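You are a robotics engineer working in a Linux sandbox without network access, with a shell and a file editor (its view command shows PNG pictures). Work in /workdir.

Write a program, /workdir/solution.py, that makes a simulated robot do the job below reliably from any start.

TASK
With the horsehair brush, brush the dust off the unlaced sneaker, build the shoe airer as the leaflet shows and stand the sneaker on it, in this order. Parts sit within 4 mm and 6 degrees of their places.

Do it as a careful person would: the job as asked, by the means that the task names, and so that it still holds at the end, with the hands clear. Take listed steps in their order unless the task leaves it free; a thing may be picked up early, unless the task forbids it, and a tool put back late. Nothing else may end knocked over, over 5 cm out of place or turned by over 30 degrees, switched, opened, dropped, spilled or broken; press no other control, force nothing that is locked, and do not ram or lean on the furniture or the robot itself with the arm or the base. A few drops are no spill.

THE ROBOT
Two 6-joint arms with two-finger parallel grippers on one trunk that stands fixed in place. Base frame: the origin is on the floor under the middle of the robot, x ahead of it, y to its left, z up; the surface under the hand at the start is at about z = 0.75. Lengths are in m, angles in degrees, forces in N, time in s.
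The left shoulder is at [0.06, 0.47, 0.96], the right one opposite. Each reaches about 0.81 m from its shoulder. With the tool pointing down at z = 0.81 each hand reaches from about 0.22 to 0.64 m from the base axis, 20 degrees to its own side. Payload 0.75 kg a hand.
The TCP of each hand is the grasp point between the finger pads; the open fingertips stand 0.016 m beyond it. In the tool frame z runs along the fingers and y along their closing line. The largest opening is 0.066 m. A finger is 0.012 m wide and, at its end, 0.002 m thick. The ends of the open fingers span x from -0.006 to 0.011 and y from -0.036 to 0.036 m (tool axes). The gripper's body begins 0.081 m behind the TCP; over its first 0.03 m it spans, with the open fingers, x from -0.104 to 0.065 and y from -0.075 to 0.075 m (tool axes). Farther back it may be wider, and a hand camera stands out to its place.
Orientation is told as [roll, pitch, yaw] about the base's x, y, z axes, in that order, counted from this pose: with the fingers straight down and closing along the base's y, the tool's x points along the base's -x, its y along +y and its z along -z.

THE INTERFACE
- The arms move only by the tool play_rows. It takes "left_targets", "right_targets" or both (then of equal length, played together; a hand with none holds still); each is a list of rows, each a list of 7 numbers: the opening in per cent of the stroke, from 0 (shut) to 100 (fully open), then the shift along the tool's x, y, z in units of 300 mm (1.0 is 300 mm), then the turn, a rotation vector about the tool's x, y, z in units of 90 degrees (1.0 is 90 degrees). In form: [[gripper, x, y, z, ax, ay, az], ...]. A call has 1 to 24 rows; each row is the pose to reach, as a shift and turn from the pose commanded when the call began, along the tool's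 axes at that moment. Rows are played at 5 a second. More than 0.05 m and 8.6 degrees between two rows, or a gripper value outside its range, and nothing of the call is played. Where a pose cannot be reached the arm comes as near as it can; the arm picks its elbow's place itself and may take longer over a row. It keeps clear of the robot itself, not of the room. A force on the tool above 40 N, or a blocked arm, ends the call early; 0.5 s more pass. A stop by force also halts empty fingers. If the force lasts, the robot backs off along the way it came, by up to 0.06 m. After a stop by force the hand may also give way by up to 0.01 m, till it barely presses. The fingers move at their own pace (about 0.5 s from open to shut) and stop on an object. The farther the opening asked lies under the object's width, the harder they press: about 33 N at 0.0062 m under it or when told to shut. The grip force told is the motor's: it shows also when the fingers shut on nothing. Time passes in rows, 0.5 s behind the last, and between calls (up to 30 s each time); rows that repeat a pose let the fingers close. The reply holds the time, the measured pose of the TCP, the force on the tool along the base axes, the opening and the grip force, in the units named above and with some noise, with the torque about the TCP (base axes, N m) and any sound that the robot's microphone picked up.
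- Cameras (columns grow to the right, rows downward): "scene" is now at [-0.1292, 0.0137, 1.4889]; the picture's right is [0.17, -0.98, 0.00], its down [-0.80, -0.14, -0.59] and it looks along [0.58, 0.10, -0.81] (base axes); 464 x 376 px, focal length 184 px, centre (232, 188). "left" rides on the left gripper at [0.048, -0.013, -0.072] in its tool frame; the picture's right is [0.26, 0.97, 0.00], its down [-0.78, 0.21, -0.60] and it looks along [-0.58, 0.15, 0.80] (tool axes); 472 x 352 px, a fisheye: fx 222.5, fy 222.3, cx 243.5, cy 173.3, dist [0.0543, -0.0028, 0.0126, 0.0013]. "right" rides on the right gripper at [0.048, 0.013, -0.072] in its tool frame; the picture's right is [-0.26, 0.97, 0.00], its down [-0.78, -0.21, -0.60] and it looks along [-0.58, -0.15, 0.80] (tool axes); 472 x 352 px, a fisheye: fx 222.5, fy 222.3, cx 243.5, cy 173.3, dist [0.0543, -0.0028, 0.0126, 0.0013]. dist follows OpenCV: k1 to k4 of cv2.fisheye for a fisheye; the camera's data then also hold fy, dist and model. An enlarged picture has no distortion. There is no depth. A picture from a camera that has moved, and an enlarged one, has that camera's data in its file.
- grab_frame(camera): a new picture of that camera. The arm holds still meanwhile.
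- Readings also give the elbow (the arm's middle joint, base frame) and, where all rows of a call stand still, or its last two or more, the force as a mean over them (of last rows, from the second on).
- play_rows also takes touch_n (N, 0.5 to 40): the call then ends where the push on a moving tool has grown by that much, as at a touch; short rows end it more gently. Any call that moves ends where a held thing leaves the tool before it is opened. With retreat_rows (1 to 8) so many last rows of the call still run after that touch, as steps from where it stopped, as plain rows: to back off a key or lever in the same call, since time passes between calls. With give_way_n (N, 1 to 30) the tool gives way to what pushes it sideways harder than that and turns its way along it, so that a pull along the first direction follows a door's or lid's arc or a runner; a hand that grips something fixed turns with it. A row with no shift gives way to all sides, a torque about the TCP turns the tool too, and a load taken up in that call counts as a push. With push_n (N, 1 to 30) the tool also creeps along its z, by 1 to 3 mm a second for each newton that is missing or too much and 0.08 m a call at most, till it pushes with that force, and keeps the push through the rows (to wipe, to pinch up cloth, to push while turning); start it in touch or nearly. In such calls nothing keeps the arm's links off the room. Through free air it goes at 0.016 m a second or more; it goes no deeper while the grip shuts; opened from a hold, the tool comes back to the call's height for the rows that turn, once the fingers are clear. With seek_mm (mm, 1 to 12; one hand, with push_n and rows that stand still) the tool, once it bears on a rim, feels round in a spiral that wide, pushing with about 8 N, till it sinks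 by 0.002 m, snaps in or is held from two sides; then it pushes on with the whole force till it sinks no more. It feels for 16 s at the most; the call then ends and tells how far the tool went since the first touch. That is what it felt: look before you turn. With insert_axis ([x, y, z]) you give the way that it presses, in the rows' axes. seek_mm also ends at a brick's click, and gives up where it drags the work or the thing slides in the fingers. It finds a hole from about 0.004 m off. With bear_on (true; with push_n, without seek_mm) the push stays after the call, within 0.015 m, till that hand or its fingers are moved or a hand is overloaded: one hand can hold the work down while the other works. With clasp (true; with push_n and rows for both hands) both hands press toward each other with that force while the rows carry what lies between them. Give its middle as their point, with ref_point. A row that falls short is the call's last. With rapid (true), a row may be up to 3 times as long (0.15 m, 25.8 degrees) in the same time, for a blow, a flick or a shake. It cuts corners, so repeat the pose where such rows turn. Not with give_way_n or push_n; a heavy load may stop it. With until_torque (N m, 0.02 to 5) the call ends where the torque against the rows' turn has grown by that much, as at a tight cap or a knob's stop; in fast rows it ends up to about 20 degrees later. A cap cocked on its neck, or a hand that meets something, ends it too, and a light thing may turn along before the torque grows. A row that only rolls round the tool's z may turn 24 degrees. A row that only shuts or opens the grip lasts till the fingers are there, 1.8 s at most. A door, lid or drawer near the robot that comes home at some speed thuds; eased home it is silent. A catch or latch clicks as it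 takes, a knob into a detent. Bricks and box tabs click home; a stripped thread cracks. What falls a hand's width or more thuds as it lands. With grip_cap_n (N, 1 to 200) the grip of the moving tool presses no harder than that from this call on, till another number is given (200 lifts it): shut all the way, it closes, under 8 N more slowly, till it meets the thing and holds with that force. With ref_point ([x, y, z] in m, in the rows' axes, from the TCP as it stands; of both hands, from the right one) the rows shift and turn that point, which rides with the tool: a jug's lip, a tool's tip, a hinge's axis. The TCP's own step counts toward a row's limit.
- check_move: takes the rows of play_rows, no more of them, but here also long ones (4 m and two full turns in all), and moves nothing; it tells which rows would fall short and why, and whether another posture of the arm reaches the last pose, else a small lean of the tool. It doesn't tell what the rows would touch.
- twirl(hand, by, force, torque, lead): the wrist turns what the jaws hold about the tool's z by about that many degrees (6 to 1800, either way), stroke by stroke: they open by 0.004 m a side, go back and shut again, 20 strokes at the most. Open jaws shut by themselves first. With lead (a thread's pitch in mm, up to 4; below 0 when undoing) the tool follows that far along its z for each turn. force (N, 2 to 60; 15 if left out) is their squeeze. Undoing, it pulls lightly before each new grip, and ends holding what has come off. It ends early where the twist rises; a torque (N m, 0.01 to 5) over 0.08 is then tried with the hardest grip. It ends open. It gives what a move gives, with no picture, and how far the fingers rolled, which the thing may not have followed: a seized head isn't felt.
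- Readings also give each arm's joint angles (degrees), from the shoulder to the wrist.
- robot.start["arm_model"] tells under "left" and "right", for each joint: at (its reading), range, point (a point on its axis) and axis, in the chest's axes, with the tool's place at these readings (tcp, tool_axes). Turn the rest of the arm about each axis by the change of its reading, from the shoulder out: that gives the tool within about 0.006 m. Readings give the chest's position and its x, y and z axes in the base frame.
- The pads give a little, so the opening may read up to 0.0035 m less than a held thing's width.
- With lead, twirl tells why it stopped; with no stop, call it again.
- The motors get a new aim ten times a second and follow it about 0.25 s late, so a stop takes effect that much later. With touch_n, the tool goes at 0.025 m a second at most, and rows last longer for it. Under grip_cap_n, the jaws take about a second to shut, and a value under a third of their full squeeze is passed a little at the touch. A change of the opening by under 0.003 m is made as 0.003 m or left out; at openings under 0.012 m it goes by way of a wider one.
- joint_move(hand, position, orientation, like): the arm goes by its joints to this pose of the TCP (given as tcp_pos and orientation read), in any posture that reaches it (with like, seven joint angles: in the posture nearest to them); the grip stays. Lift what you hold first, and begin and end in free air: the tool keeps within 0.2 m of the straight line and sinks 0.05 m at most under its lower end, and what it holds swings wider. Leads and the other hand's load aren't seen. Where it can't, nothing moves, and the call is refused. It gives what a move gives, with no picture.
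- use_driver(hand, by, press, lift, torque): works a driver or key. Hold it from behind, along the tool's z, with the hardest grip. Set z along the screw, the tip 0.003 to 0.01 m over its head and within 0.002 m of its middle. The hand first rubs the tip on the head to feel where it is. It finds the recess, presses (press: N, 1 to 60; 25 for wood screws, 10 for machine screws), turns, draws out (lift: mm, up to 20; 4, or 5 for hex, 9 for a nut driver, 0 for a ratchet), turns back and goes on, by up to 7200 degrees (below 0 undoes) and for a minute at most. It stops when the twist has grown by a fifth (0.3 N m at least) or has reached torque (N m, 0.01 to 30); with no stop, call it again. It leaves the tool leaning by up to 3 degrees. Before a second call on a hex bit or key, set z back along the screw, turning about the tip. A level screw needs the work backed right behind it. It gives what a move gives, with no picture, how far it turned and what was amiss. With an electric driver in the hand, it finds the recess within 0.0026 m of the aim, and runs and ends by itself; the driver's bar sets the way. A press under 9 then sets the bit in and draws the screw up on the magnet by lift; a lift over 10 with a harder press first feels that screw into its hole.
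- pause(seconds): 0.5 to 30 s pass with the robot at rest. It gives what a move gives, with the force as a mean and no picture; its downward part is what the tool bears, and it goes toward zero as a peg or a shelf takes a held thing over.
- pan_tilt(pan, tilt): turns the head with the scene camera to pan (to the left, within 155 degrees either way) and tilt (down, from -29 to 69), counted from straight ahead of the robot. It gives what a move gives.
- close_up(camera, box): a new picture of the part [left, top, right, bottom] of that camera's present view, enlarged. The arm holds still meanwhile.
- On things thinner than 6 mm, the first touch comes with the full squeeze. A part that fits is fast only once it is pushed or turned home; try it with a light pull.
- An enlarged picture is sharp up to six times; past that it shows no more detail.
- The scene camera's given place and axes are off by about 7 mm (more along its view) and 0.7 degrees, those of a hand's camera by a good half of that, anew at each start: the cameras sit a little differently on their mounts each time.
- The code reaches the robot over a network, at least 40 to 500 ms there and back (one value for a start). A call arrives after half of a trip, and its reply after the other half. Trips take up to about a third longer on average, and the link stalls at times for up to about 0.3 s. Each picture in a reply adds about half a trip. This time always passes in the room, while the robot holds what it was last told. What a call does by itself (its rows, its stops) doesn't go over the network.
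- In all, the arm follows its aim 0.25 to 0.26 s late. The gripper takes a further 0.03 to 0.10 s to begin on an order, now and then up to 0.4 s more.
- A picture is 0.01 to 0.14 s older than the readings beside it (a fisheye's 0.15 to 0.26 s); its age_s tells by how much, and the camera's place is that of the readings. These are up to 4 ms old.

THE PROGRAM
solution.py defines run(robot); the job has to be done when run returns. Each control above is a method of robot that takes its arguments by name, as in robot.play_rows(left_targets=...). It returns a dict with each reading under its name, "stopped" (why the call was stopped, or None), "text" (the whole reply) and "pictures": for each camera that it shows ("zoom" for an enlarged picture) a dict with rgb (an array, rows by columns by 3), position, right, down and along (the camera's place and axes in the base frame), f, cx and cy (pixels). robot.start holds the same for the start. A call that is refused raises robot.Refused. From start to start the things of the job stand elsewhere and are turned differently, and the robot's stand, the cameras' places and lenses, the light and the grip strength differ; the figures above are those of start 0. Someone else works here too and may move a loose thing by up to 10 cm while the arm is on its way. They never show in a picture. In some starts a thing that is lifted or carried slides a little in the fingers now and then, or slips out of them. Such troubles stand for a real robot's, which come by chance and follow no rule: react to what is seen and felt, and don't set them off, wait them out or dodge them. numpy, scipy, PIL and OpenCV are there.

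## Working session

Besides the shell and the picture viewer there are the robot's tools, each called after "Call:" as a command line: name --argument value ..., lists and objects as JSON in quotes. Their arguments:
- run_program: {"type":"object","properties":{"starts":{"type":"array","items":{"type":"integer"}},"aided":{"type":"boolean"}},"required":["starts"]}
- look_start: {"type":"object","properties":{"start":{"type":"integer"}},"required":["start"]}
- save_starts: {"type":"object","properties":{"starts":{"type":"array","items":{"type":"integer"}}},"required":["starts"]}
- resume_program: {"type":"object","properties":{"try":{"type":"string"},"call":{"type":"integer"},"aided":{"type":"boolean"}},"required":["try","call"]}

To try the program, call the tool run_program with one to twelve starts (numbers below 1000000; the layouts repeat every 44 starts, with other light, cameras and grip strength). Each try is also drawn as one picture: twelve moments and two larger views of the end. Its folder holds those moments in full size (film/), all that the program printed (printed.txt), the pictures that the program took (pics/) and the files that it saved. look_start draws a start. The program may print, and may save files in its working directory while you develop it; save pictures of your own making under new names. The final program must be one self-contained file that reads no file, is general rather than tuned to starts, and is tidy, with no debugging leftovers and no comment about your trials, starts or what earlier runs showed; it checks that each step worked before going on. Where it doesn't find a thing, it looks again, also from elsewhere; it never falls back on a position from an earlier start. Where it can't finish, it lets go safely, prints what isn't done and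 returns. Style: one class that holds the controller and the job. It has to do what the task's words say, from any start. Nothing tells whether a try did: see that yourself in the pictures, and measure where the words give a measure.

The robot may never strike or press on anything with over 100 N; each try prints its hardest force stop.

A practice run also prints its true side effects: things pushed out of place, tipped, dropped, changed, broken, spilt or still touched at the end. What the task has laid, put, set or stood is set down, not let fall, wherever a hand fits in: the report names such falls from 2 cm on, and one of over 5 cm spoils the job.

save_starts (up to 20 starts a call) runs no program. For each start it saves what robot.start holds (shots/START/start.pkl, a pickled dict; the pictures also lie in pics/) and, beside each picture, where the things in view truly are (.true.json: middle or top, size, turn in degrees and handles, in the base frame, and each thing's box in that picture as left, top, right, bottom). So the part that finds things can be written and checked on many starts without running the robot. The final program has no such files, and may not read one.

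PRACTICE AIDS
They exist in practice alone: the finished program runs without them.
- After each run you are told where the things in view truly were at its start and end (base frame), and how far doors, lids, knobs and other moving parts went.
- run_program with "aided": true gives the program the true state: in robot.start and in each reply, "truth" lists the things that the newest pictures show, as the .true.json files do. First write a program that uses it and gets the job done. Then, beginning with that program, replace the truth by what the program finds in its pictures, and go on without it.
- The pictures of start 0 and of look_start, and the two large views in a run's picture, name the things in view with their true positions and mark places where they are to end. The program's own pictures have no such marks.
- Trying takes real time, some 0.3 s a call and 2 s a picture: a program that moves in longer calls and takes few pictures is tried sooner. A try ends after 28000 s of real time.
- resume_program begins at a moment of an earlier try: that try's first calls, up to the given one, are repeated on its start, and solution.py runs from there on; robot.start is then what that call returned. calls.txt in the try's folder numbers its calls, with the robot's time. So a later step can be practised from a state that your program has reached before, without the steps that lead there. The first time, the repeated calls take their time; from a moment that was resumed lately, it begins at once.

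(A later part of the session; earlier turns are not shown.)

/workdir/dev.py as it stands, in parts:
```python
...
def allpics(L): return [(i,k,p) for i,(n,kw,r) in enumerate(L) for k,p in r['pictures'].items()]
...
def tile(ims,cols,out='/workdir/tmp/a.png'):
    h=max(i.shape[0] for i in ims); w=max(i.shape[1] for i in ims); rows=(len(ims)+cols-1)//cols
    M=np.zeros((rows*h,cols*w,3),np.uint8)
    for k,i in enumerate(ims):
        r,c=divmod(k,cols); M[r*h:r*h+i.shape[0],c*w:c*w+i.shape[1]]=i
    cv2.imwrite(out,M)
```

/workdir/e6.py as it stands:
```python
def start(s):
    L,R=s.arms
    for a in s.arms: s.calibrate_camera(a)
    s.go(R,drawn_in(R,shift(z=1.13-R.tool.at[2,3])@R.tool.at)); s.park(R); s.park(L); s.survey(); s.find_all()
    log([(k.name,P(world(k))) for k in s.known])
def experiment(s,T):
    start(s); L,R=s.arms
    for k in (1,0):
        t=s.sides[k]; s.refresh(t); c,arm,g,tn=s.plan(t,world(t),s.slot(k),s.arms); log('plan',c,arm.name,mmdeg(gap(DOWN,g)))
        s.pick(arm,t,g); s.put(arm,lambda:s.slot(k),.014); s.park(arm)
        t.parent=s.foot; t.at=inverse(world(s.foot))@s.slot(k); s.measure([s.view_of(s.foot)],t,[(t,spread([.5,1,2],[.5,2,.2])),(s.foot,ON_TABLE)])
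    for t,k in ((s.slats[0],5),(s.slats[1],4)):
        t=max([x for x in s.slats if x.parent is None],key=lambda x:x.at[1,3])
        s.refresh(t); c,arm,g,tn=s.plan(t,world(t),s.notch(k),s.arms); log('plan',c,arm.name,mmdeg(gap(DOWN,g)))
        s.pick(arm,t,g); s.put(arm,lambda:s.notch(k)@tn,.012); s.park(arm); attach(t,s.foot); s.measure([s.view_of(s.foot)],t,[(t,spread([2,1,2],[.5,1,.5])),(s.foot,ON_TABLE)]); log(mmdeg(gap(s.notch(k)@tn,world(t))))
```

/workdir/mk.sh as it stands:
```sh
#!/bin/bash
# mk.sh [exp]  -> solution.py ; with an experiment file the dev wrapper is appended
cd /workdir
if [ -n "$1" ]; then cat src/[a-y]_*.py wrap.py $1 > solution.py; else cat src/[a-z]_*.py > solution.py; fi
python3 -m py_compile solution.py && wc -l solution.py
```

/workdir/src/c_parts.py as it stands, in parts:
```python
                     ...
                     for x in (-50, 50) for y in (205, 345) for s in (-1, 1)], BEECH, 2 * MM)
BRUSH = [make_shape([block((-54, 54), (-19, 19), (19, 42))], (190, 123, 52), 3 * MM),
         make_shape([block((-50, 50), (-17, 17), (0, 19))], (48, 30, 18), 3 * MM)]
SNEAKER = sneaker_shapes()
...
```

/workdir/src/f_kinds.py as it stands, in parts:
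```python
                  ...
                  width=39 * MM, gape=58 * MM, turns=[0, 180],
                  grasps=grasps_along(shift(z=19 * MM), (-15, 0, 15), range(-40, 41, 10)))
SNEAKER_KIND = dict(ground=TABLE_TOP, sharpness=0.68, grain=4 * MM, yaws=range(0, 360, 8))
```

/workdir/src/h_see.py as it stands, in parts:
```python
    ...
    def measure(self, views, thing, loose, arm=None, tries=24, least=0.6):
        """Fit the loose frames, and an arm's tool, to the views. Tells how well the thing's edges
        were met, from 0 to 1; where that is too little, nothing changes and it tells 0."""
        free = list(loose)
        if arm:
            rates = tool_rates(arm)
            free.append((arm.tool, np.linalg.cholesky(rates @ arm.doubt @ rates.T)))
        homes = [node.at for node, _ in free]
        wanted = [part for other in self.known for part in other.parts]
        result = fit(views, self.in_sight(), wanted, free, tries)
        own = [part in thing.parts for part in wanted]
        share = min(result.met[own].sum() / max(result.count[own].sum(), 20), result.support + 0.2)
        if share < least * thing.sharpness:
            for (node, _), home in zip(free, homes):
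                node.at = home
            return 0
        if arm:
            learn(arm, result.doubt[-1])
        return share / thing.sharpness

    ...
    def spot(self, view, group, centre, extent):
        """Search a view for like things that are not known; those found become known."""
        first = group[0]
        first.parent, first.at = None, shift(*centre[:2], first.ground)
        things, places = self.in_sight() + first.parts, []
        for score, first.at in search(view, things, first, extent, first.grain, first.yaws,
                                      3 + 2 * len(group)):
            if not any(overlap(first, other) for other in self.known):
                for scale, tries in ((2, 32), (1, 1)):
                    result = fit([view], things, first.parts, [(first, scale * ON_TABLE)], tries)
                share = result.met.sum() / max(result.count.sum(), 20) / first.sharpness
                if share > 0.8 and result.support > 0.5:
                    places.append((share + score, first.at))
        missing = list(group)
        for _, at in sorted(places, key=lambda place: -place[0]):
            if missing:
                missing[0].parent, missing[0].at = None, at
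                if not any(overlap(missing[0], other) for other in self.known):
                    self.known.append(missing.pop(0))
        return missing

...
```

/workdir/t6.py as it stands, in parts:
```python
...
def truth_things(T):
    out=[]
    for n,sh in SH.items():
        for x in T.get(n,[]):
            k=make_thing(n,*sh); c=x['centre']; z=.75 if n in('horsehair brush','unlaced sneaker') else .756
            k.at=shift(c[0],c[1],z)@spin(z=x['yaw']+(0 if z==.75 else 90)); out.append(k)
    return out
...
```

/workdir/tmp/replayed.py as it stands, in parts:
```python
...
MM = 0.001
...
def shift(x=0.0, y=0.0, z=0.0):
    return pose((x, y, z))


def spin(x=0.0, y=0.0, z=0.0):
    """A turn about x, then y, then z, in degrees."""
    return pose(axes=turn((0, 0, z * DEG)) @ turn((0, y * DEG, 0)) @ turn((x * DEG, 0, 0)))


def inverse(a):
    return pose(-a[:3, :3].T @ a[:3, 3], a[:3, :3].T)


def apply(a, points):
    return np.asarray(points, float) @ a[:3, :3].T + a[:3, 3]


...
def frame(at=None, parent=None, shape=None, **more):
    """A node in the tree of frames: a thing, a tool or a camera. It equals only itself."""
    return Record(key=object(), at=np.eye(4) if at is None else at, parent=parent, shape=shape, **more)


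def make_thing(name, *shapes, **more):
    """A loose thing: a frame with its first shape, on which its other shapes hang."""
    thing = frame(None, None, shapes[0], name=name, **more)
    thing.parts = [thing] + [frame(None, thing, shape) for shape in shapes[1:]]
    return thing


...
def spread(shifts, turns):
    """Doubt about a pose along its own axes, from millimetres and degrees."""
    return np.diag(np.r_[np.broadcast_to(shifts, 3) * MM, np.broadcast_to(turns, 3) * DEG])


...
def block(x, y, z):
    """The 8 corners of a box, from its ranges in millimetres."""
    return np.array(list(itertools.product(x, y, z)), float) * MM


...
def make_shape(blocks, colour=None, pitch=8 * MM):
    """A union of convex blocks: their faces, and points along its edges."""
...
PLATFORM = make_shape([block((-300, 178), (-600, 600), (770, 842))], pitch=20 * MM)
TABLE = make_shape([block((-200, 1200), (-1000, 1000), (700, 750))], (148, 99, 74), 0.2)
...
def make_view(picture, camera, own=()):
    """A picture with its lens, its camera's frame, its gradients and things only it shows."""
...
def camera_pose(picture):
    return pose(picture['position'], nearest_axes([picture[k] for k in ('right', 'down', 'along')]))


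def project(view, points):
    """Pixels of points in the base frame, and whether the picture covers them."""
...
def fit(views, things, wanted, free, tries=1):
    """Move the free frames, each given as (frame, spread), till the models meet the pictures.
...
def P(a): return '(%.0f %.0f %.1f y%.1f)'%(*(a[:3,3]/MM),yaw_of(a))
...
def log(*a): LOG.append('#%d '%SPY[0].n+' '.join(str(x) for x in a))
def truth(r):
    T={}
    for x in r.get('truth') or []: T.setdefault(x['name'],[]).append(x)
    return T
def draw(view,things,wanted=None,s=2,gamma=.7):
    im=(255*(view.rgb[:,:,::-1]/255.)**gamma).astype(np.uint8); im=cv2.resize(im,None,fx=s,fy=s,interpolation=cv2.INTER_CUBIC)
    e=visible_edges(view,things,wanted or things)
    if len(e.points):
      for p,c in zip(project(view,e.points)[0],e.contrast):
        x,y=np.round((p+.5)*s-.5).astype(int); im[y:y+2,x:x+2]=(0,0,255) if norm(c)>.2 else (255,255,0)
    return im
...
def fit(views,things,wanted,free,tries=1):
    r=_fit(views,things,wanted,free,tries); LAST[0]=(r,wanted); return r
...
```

View /workdir/tmp/a.png

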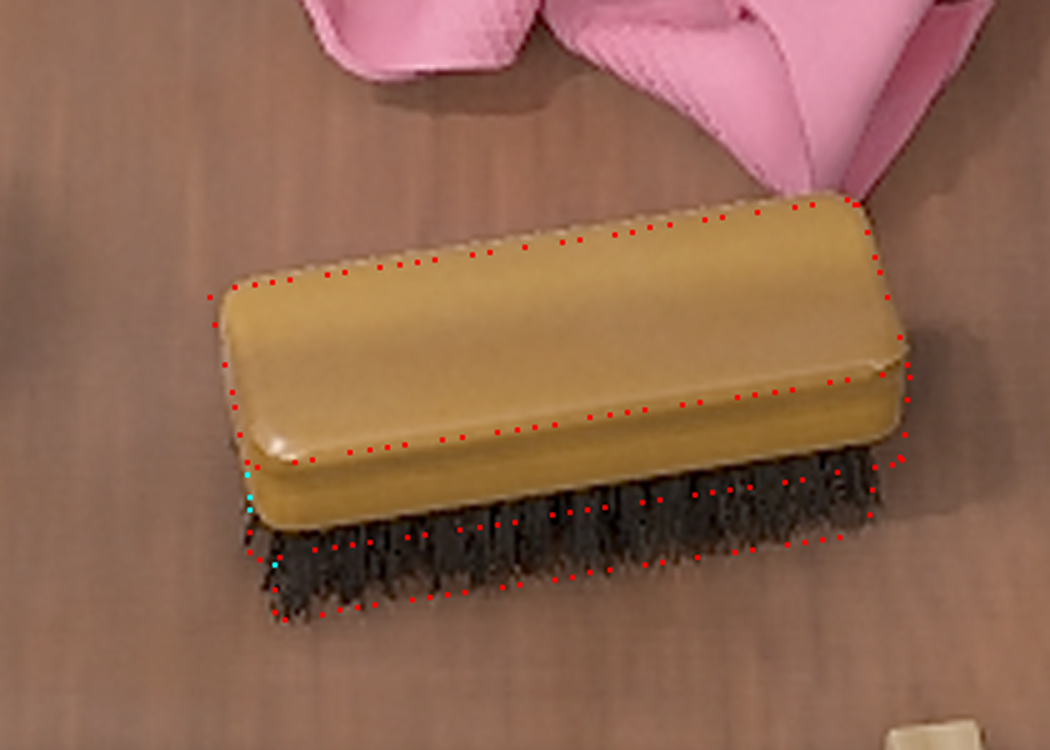

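```bash
cd /workdir; cat > t7.py <<'E'
from t6 import *
data=[]
for st in (0,4,8,12,17):
    L=log(f'006_start{st}'); P=[p for i,k,p in allpics(L)]; T=truth(L[0][2]); head=frame(camera_pose(P[3])); V=[make_view(p,head) for p in P[3:]]
    K=truth_things(T); W=[p for k in K for p in k.parts]; room=[frame(shape=TABLE),frame(shape=PLATFORM)]; fit(V[1:5],room+W,W,[(head,spread([6,6,12],.6))],64)
    data.append((V[6],[k for k in K if 'brush' in k.name][0].at))
S=pickle.load(open('runs/012_start11/shots.pkl','rb')); A=inverse(shift(.511,.273,.75)@spin(z=-89))@shift(.485,.055,.75)@spin(z=-88)
for k in (1,3,7,21):
    s=S[k]; data.append((make_view(dict(rgb=s['rgb'],f=s['f'],fy=s['focal'][1],dist=s['dist'],cx=s['centre'][0]+.5,cy=s['centre'][1]+.5),frame(shift(z=.75)@s['at'])),shift(z=.75)@A))
G=dict(l=53,w=19,z0=24,z1=42,bl=49,bw=17)
def shapes(g): return [make_shape([block((-g['l'],g['l']),(-g['w'],g['w']),(g['z0'],g['z1']))],(190,123,52),2*MM),make_shape([block((-g['bl'],g['bl']),(-g['bw'],g['bw']),(0,g['z0']))],(48,30,18),2*MM)]
def score(g,show=False):
    sh=shapes(g); out=[]; ims=[]
    for v,at in data:
        b=make_thing('b',*sh); b.at=at; th=[room[0]]+b.parts; r=fit([v],th,b.parts,[(b,spread([2,2,.7],[.3,.3,1.5]))],8); out.append(r.met.sum()/max(r.count.sum(),1))
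        if show:
            c=project(v,apply(b.at,(0,0,.02)))[0].astype(int)*2; ims.append(np.pad(draw(v,th,b.parts),((200,200),(200,200),(0,0)))[c[1]+50:c[1]+350,c[0]:c[0]+400])
    if show: print(np.round(out,2)); tile(ims,5)
    return np.mean(out)
best=score(G)
for st in (1,1,.5):
    for k in G:
        for d in (st,-st):
            while True:
                g=dict(G,**{k:G[k]+d}); sc=score(g)
                if sc<=best: break
                best,G=sc,g
    print(G,best)
score(G,True)
E
./py t7.py
```

```text
{'l': 53, 'w': 19, 'z0': 24, 'z1': 42, 'bl': 51, 'bw': 17} 0.765656851665355
{'l': 53, 'w': 19, 'z0': 24, 'z1': 42, 'bl': 51, 'bw': 17} 0.765656851665355
{'l': 53, 'w': 19, 'z0': 23.5, 'z1': 42, 'bl': 51.5, 'bw': 17} 0.7738850850131745
[0.9  0.76 0.88 0.83 0.89 0.96 0.   0.84 0.91]
```

View /workdir/tmp/a.png

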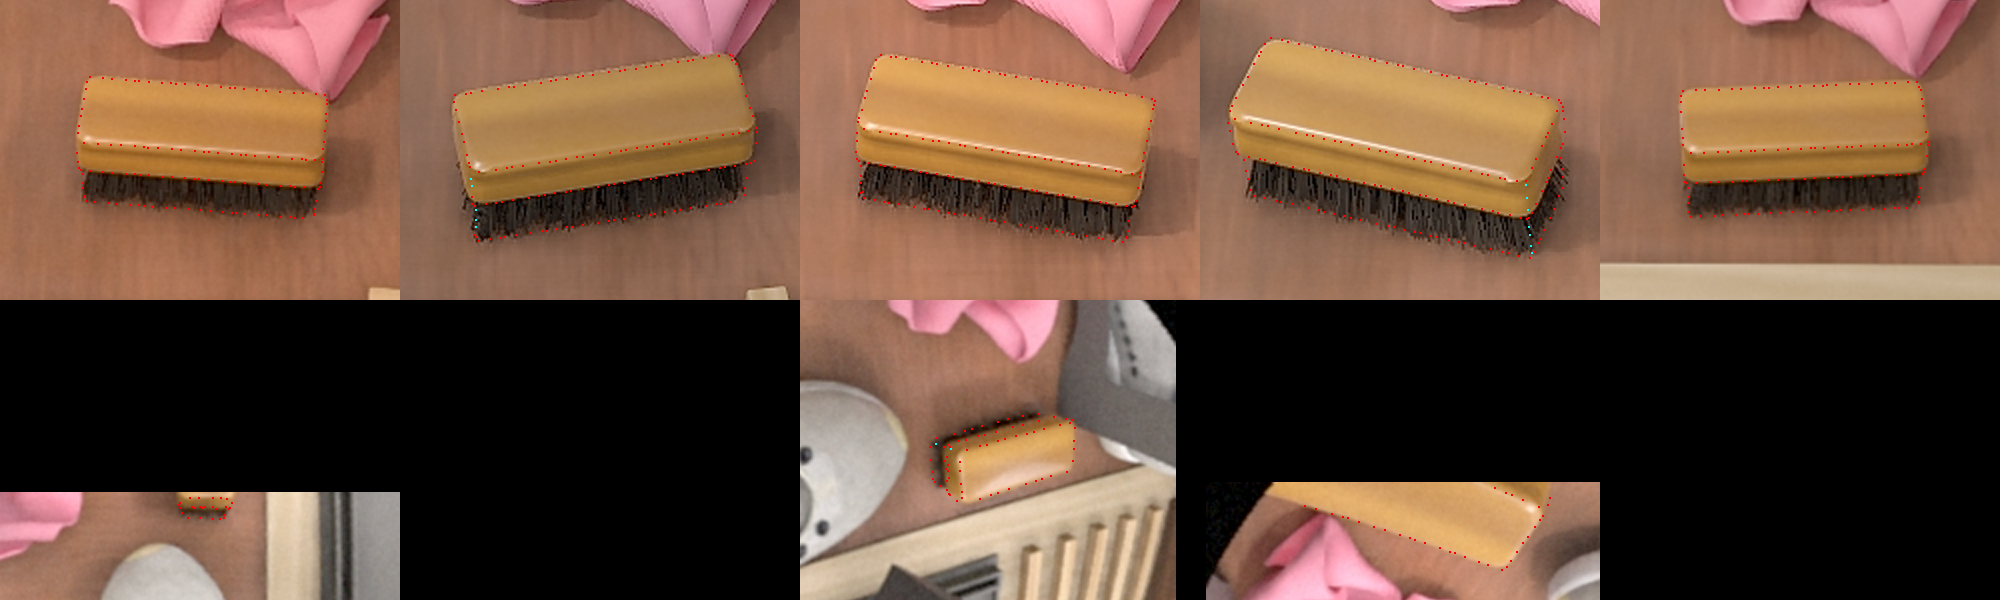

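```bash
cd /workdir; sed -i 's/block((-54, 54), (-19, 19), (19, 42))/block((-53, 53), (-19, 19), (23.5, 42))/; s/block((-50, 50), (-17, 17), (0, 19))/block((-51.5, 51.5), (-17, 17), (0, 23.5))/' src/c_parts.py
sed -i 's/if share > 0.8 and result.support > 0.5:/if min(share, result.support \/ first.sharpness) > 0.75:/; s/result.support + 0.2)/result.support + 0.1)/' src/h_see.py; sed -i 's/grasps_along(shift(z=19 \* MM)/grasps_along(shift(z=21 * MM)/' src/f_kinds.py; ./mk.sh e6.py
```

```text
1129 solution.py
```

Call:
run_program --starts '[4]' --aided true

```text
start 4: the program ran to its end; ended at 244 s after 162 calls; force stops 0; side effects: none; picture: runs/015_start4/film.png
truly, at the start (base frame, m): horsehair brush middle [0.496, -0.023, 0.771], turned -79.0 degrees; unlaced sneaker middle [0.571, 0.218, 0.814], turned 58.0 degrees; notched airer side middle [0.265, 0.36, 0.794], turned -90.0 degrees; notched airer side middle [0.365, 0.36, 0.794], turned -90.0 degrees; heel stop middle [0.315, -0.3, 0.777], turned -90.0 degrees; airer slat middle [0.315, -0.257, 0.763], turned -90.0 degrees; airer slat middle [0.315, -0.214, 0.763], turned -90.0 degrees; airer slat middle [0.315, -0.171, 0.763], turned -90.0 degrees; airer slat middle [0.315, -0.128, 0.763], turned -90.0 degrees; airer slat middle [0.359, -0.089, 0.763], turned -83.0 degrees; airer foot middle [0.315, 0.085, 0.765], turned -90.0 degrees; airer parts board middle [0.315, 0.085, 0.759], turned -90.0 degrees; shoe stacker middle [0.591, -0.195, 0.824], turned -92.0 degrees; laced sneaker middle [0.582, -0.193, 0.805], turned 6.0 degrees; tin lid middle [0.53, -0.385, 0.767], turned -80.0 degrees; small spray bottle trigger middle [0.475, -0.515, 0.93], turned to -0.0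 degrees (shut 0.0, open 20.0)
truly, at the end (base frame, m): horsehair brush middle [0.496, -0.023, 0.771], turned -79.0 degrees; unlaced sneaker middle [0.571, 0.218, 0.814], turned 58.0 degrees; notched airer side middle [0.258, 0.084, 0.798], turned -90.0 degrees; notched airer side middle [0.373, 0.085, 0.798], turned -90.0 degrees; heel stop middle [0.315, -0.3, 0.777], turned -90.0 degrees; airer slat middle [0.315, -0.257, 0.763], turned -90.0 degrees; airer slat middle [0.315, -0.214, 0.763], turned -90.0 degrees; airer slat middle [0.315, -0.171, 0.763], turned -90.0 degrees; airer slat middle [0.311, 0.019, 0.827], turned -90.0 degrees; airer slat middle [0.312, -0.026, 0.833], turned -90.0 degrees; small spray bottle trigger middle [0.475, -0.515, 0.93], turned to -0.0 degrees (shut 0.0, open 20.0); leaflet middle [0.31, -0.54, 0.883], turned -90.0 degrees; small spray bottle middle [0.505, -0.51, 0.862], turned 10.0 degrees; shoe dryer switch middle [0.599, -0.685, 0.845], turned to -8.0 degrees (shut -8.0, open 8.0); tin lid middle [0.53, -0.385, 0.767], turned -80.0 degrees
truly, parts that move: small spray bottle trigger turns from 0 (shut) to 20 (open) degrees: -0 at the start, -0 to -0 on the way, -0 at the end; shoe dryer switch turns from -8 (shut) to 8 (open) degrees: -8 at the start, -8 to -8 on the way, -8 at the end
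```

```bash
cd /workdir; cat > last <<'E'
#!/bin/bash
ls -d /workdir/runs/* | sort | tail -${1:-1}
E
chmod +x last; cut -c1-230 $(./last)/dev.txt
```

```text
#16 measure foot OK 1100/1136 all 1637/1747 (309 84 756.0 y0.1)   board[-1.3 -0.5  0.   0.   0.   0.1] [-1.4  0.1  3.3  0.1  0.3 -0. ] 0.9s
#20 [('board', '(309 85 756.0 y0.1)'), ('foot', '(309 84 756.0 y0.1)'), ('side', '(258 359 756.0 y0.0)'), ('side', '(359 360 756.0 y0.1)'), ('slat', '(353 -89 756.0 y6.9)'), ('slat', '(309 -128 756.0 y0.1)'), ('slat', '(309 -171 7
#21 measure side OK 148/176 all 560/639 (359 360 756.0 y0.1)   side[-0.1 -0.1  0.   0.   0.   0. ] 0.2s
#21 plan 4.922742917609185 left [ -0.   -7.2  51.8   7.9   7.9 -89.8]
#24 measure side OK 106/118 all 436/495 (359 360 755.2 y0.0) tool [-7.   0.9  2.8 -0.9  1.1  5.2] side[ 0.3 -0.2 -0.8 -0.5  0.2 -0.1] 0.3s
#26 measure side OK 109/119 all 425/470 (359 360 754.6 y-0.1) tool [-0.3 -0.4 -0.5 -0.1 -0.  -0. ] side[-0.2  0.1 -0.6  0.1  0.2 -0.1] 0.2s
#32 measure side OK 183/260 all 993/1162 (368 86 804.9 y0.7) tool [-1.9 -1.1  2.4 -0.3 -0.2  0.4] [ 2.6  0.3 -1.3 -0.6  0.6 -0.2] foot[ 0. -0.  0.  0.  0.  0.] 0.6s
#35 measure side OK 252/333 all 989/1130 (367 84 783.3 y0.1) tool [-0.9 -0.3  1.1 -0.  -0.2 -0. ] [-0.2  0.1  0.5  0.1 -0.   0.1] foot[-0.1  0.   0.   0.   0.  -0. ] 0.6s
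#35   before [ 0.41  0.51 23.55] [ 0.4 -0.4 23.3  0.1 -0.3 -0. ]
#36 STOP stopped in row 7 (left hand): the force on the tool changed by as much as was asked; the commanded pose now lies on the row's line, as far along as th
#38 measure side OK 184/269 all 936/1159 (368 84 764.8 y0.2) tool [-0.4 -0.4 -0.6  0.1  0.1  0.1] [ 0.8  0.1 -0.7  0.3 -2.3  0.1] foot[ 0.1 -0.   0.   0.   0.  -0.1] 0.5s
#38   after [1.92 2.38 9.77] [ 1.2 -0.8  4.8 -2.3  0.1  0.2] [ 1.  -0.9  0.8]
#41 measure side OK 226/325 all 989/1164 (366 84 789.0 y0.2) tool [-0.   0.4 -0.1 -0.  -0.2  0. ] [-0.3 -0.3 -1.6  0.2 -0.3  0.1] foot[-0.3  0.   0.   0.   0.   0.1] 0.5s
#44 measure side OK 238/317 all 975/1111 (364 83 785.8 y-0.3) tool [-0.7 -0.1  0.3 -0.1  0.   0. ] [ 0.  -0.  -0.2 -0.1  0.1 -0. ] foot[ 0.1 -0.   0.   0.   0.   0. ] 0.5s
#44   before [ 3.84  1.32 26.69] [-2.3 -1.3 25.8 -0.4 -0.6 -0.3]
#45 STOP stopped in row 9 (left hand): the force on the tool changed by as much as was asked; the commanded pose now lies on the row's line, as far along as th
#47 measure side OK 192/270 all 952/1165 (367 81 767.2 y0.2) tool [-0.3 -0.3 -0.2  0.1 -0.1  0. ] [ 0.8  0.2  0.   0.4 -2.3  0.2] foot[ 0.3 -0.2  0.   0.   0.  -0.1] 0.7s
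#47   after [ 1.26  3.03 13.32] [ 0.7 -2.9  7.2 -2.8  0.1  0.2] [-1.3  3.2  0.4]
#50 measure side OK 210/300 all 905/1084 (368 80 788.5 y-0.1) tool [ 0.5  0.2 -0.1  0.  -0.   0. ] [ 0.3 -0.1 -0.   0.1 -0.2  0.1] foot[ 0.1 -0.   0.   0.   0.   0. ] 0.4s
#53 measure side OK 242/320 all 946/1077 (367 84 785.8 y-0.2) tool [-0.2 -0.2  0.2 -0.   0.1  0. ] [-0.1 -0.2  0.   0.7  0.1  0.3] foot[-0.1  0.   0.   0.   0.  -0. ] 0.4s
#53   before [ 0.8   0.66 26.19] [ 0.2 -0.6 25.8 -0.2  0.3 -0.1]
#54 STOP stopped in row 8 (left hand): the force on the tool changed by as much as was asked; the commanded pose now lies on the row's line, as far along as th
#56 measure side OK 185/259 all 966/1148 (367 83 766.6 y0.0) tool [-0.6 -0.1 -0.1 -0.  -0.1  0. ] [ 0.5  0.1 -0.2 -0.6 -2.4 -0.2] foot[ 0.1  0.   0.   0.   0.  -0. ] 0.7s
#56   after [ 0.34  1.9  12.16] [ 0.2 -1.6  6.6 -2.5 -0.5  0.1] [ 5.5 -7.3  3.7]
#59 measure side OK 229/314 all 985/1135 (367 84 788.6 y0.2) tool [ 0.4  0.4  0.1 -0.  -0.   0.1] [ 0.1 -0.   0.  -0.3 -0.2 -0.1] foot[-0.1 -0.   0.   0.   0.   0. ] 0.4s
#62 measure side OK 243/322 all 943/1075 (367 84 785.7 y-0.1) tool [-0.4 -0.2 -0.2 -0.   0.1 -0. ] [-0.1  0.   0.  -0.   0.1 -0. ] foot[ 0.1 -0.   0.   0.   0.   0. ] 0.5s
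#62   before [ 0.59  0.49 26.36] [-0.  -0.5 25.7 -0.3 -0.2 -0.1]
#63 STOP stopped in row 8 (left hand): the force on the tool changed by as much as was asked; the commanded pose now lies on the row's line, as far along as th
#65 measure side OK 183/261 all 931/1149 (368 83 766.6 y0.1) tool [-0.4 -0.1  0.2  0.  -0.1 -0. ] [ 0.8  0.1  0.  -0.3 -2.5 -0.1] foot[ 0.2 -0.   0.   0.   0.  -0.1] 0.5s
#65   after [ 0.86  1.97 12.29] [ 0.6 -1.7  6.6 -2.6 -0.5  0.1] [-1.6  1.4  0.2]
#68 measure side OK 235/318 all 976/1119 (367 83 788.6 y-0.1) tool [ 0.2  0.6  0.  -0.1 -0.1  0.1] [-0.  -0.1  0.1  0.3  0.1  0.1] foot[-0.2 -0.   0.   0.   0.   0. ] 0.4s
#71 measure side OK 241/313 all 939/1069 (367 83 785.1 y-0.1) tool [-0.  -0.4  0.1 -0.   0.1  0. ] [ 0.   0.   0.2 -0.3 -0.1 -0.1] foot[0. 0. 0. 0. 0. 0.] 0.5s
#71   before [ 0.7   1.7  26.13] [ 0.1 -1.7 25.1 -0.5 -0.4 -0.1]
#72 STOP stopped in row 8 (left hand): the force on the tool changed by as much as was asked; the commanded pose now lies on the row's line, as far along as th
#74 measure side OK 186/250 all 1031/1222 (367 84 760.4 y0.1) tool [-0.4 -0.3  0.1  0.   0.  -0. ] [ 0.1 -0.   0.2  0.1 -0.2  0. ] foot[ 0.1 -0.   0.   0.   0.  -0.1] 0.6s
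#74   after [0.49 0.05 0.45] [-0.1  0.   0.4 -0.  -0.1  0.1] [-1.6  1.6  0. ]
#79 measure side OK 171/215 all 1050/1190 (367 84 760.1 y0.1)   side[-0.1 -0.1  0.1 -0.2  0.2  0.1] foot[ 0.2 -0.   0.   0.   0.   0.1] 0.2s
#80 measure side OK 153/178 all 330/359 (258 359 756.0 y0.1)   side[ 0.1 -0.1  0.   0.   0.   0. ] 0.1s
#80 plan 4.794630510865303 left [ -0.   -7.2  51.8   7.9   7.9 -89.8]
#83 measure side OK 105/113 all 481/540 (259 359 755.4 y0.0) tool [ 0.7 -0.2  2.  -0.3  0.2 -0.1] side[ 0.1  0.1 -0.6 -0.3  0.2 -0. ] 0.2s
#85 measure side OK 103/121 all 420/480 (258 360 755.3 y0.0) tool [-0.  -0.3 -0.8 -0.1  0.  -0.1] side[-0.1  0.3 -0.1  0.   0.2 -0. ] 0.2s
#91 measure side OK 244/306 all 1112/1323 (253 85 796.4 y0.2) tool [-0.1 -1.1  0.7 -0.3 -0.1  0.1] [ 1.   0.  -1.7 -0.6  0.4 -0.2] foot[-0.1  0.   0.   0.   0.  -0. ] 0.6s
#94 measure side OK 248/304 all 1059/1235 (253 83 782.7 y0.2) tool [-0.2 -0.3 -0.1 -0.  -0.  -0. ] [-0.1  0.   0.2  0.2  0.1  0. ] foot[ 0.1  0.   0.   0.   0.  -0. ] 0.5s
#94   before [ 2.39  1.71 22.81] [ 1.8 -1.7 22.7 -0.  -0.4  0.3]
#95 STOP stopped in row 7 (left hand): the force on the tool changed by as much as was asked; the commanded pose now lies on the row's line, as far along as th
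#97 measure side OK 207/260 all 967/1092 (252 83 765.5 y0.1) tool [-0.2 -0.1 -0.1 -0.1 -0.  -0. ] [ 0.5  0.1 -0.6  0.2 -2.3 -0. ] foot[ 0.1 -0.   0.   0.   0.   0. ] 0.5s
#97   after [ 1.25  2.07 10.77] [ 0.5 -1.3  5.5 -2.4  0.3  0.2] [ 1.2 -4.1  2.6]
#100 measure side OK 238/305 all 1051/1268 (251 84 788.4 y0.1) tool [ 0.3  0.3  0.1 -0.   0.1  0. ] [-0.2 -0.   0.1  0.2 -0.2  0.1] foot[-0.1  0.   0.   0.   0.   0. ] 0.7s
#103 measure side OK 230/295 all 983/1172 (251 83 783.9 y-0.4) tool [ 0.2 -0.3  0.3 -0.3 -0.1 -0.2] [ 0.2 -0.1 -0.2  0.2  0.1  0. ] foot[0.1 0.1 0.  0.  0.  0. ] 0.7s
#103   before [ 1.27  1.28 24.93] [-0.4 -1.2 23.9 -0.5  0.1 -0.4]
#104 STOP stopped in row 8 (left hand): the force on the tool changed by as much as was asked; the commanded pose now lies on the row's line, as far along as th
#106 measure side OK 197/248 all 869/1017 (251 83 765.8 y-0.3) tool [-0.6 -0.1 -0.2  0.2 -0.   0. ] [ 0.8  0.  -0.2  0.2 -2.9  0.2] foot[-0.  -0.1  0.   0.   0.  -0. ] 0.5s
#106   after [ 0.66  2.26 11.83] [-0.1 -1.6  5.8 -2.8  0.1 -0.2] [0.8 0.  0.5]
#109 measure side OK 239/293 all 1024/1205 (251 82 788.4 y-0.2) tool [0.5 0.2 0.2 0.  0.  0.1] [-0.1  0.   0.1 -0.1 -0.1 -0. ] foot[-0. -0.  0.  0.  0.  0.] 0.5s
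#112 measure side OK 237/289 all 979/1141 (251 83 783.6 y-0.1) tool [-0.1 -0.   0.2 -0.4 -0.1 -0.1] [-0.  -0.   0.2  0.1 -0.1  0.1] foot[-0.   0.1  0.   0.   0.  -0. ] 0.6s
#112   before [ 0.44  1.22 25.21] [-0.1 -1.2 23.6 -0.7 -0.1 -0.1]
#115 measure side OK 204/244 all 877/994 (251 84 760.1 y-0.2) tool [-0.3 -0.3  0.1  0.1  0.1  0. ] [ 0.1 -0.  -0.2  0.1 -0.1  0.1] foot[ 0.1 -0.1  0.   0.   0.  -0. ] 0.6s
#115   after [0.36 0.65 0.61] [-0.  -0.6  0.1 -0.2  0.2 -0.1] [-0.5  0.9  7.1]
#120 measure side OK 226/240 all 1232/1331 (251 83 760.2 y0.0)   side[ 0.  -0.7  0.2 -0.   0.2  0. ] foot[ 0.1 -0.   0.   0.   0.   0. ] 0.3s
#121 measure slat OK 83/83 all 993/1069 (353 -89 756.0 y6.9)   slat[ 0.  -0.2  0.   0.   0.  -0. ] 0.2s
#121 plan 7.954479841209984 right [-8.8  0.  21.4  0.   0.   0. ]
#123 measure slat OK 84/85 all 542/583 (354 -89 754.5 y7.1) tool [-8.3  1.9  4.5  2.5  1.3  0.1] slat[ 0.9 -0.  -1.5  0.4 -0.3  0.2] 0.3s
#125 measure slat OK 101/105 all 399/471 (354 -90 752.6 y7.2) tool [ 0.1 -0.1 -1.2 -0.1  0.1 -0. ] slat[ 0.2 -0.2 -1.8  0.7 -1.4  0.2] 0.2s
#131 measure slat OK 134/177 all 1403/1516 (312 -25 865.3 y1.2) tool [ 0.7  0.4  0.4  0.1  0.1 -0.1] [-1.7 -0.4 -0.2  0.  -0.3 -0.6] foot[-0. -0.  0.  0.  0. -0.] 0.5s
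#134 measure slat OK 118/158 all 1366/1469 (310 -26 845.9 y0.2) tool [ 0.   0.1 -0.1 -0.   0.  -0. ] [ 0.4 -0.1  0.4  0.   0.3  0.1] foot[ 0.  0.  0.  0.  0. -0.] 0.6s
#134   before [ 0.77  0.45 21.18] [ 0.7  0.3 20.9  0.1  0.2 -0.1]
#137 measure slat OK 118/152 all 1224/1370 (310 -26 823.3 y0.1) tool [-0.2  0.2  0.1  0.1  0.  -0. ] [ 0.1 -0.  -0.2 -0.1 -0.1 -0. ] foot[ 0.2  0.   0.   0.   0.  -0.1] 0.5s
#137   after [0.43 0.38 1.74] [ 0.4 -0.2 -1.7  0.2 -0.  -0.1] [0.4 0.2 3.1]
#141 measure slat OK 85/85 all 1268/1366 (308 -26 821.8 y0.1)   slat[-1.7  0.1 -1.5  0.  -0.2 -0.1] foot[-0.1 -0.   0.   0.   0.   0.1] 0.4s
#141 [-1.3 -0.1 -3.2  0.2 -0.3 -0.3]
#142 measure slat OK 86/88 all 822/856 (309 -128 756.0 y0.1)   slat[-0.1 -0.1  0.   0.   0.   0. ] 0.2s
#142 plan 6.691643701596523 right [ 4.2  0.  21.4  0.   0.   0. ]
#144 measure slat OK 79/80 all 395/460 (309 -129 753.8 y0.0) tool [-1.1 -0.4 -0.3 -0.1 -0.1 -0. ] slat[-0.2 -0.2 -2.2  0.6 -0.5 -0.1] 0.2s
#146 measure slat OK 89/100 all 374/420 (310 -129 752.2 y0.5) tool [-0.7  0.3 -0.2  0.   0.   0.1] slat[ 1.5  0.1 -1.5  0.4 -1.3  0.5] 0.2s
#152 measure slat OK 136/167 all 1450/1578 (313 19 859.3 y0.8) tool [ 0.8  0.2  0.2 -0.2  0.2 -0.1] [-1.7 -0.8  0.6  0.  -0.2 -0.5] foot[-0.1 -0.1  0.   0.   0.  -0. ] 0.6s
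#155 measure slat OK 127/159 all 1411/1569 (311 16 837.1 y0.6) tool [ 0.8  0.8  1.9  0.2 -0.2 -0. ] [ 0.9 -0.2  0.9  0.1 -1.  -0.2] foot[ 0.  -0.1  0.   0.   0.   0. ] 0.6s
#155   before [ 1.13  2.28 19.87] [ 1.1 -2.  18.2 -0.1 -1.3  0.2]
#156 STOP stopped in row 7 (right hand): the force on the tool changed by as much as was asked; the commanded pose now lies on the row's line, as far along as t
#158 measure slat OK 126/150 all 1300/1510 (311 19 816.5 y0.5) tool [-0.6 -0.4 -2.7 -0.3  0.  -0.1] [-1.9  0.1 -0.1  0.   0.4  0. ] foot[-0.   0.1  0.   0.   0.  -0. ] 0.5s
#158   after [1.42 1.09 2.93] [ 1.3  0.7 -2.3 -0.6  0.4  0.2] [ 0.   0.6 -0.4]
#162 measure slat OK 81/81 all 1287/1402 (308 18 814.3 y0.4)   slat[-2.6 -0.3 -2.2  0.  -0.7 -0.1] foot[0.  0.2 0.  0.  0.  0. ] 0.4s
#162 [-1.3  0.4 -4.5 -0.5 -0.3  0.1]
```

```bash
cd /workdir && ls && wc -l src/*.py
```

```text
__pycache__
an1.py
base.py
dev.py
e1.py
e2.py
e3.py
e4.py
e5.py
e6.py
exp.py
fing.py
fing2.py
geo1.py
geo2.py
kin.py
lag.py
last
mk.sh
mont.py
pics
py
replay.py
runs
shots
snk0.py
snk1.py
solution.py
src
start0
t1.py
t2.py
t3.py
t4.py
t5.py
t6.py
t7.py
tmp
v0.py
wrap.py
  115 src/a_head.py
   84 src/b_shapes.py
   86 src/c_parts.py
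  232 src/d_fit.py
  170 src/e_arm.py
   31 src/f_kinds.py
  125 src/g_control.py
  125 src/h_see.py
  101 src/i_handle.py
 1069 total
```

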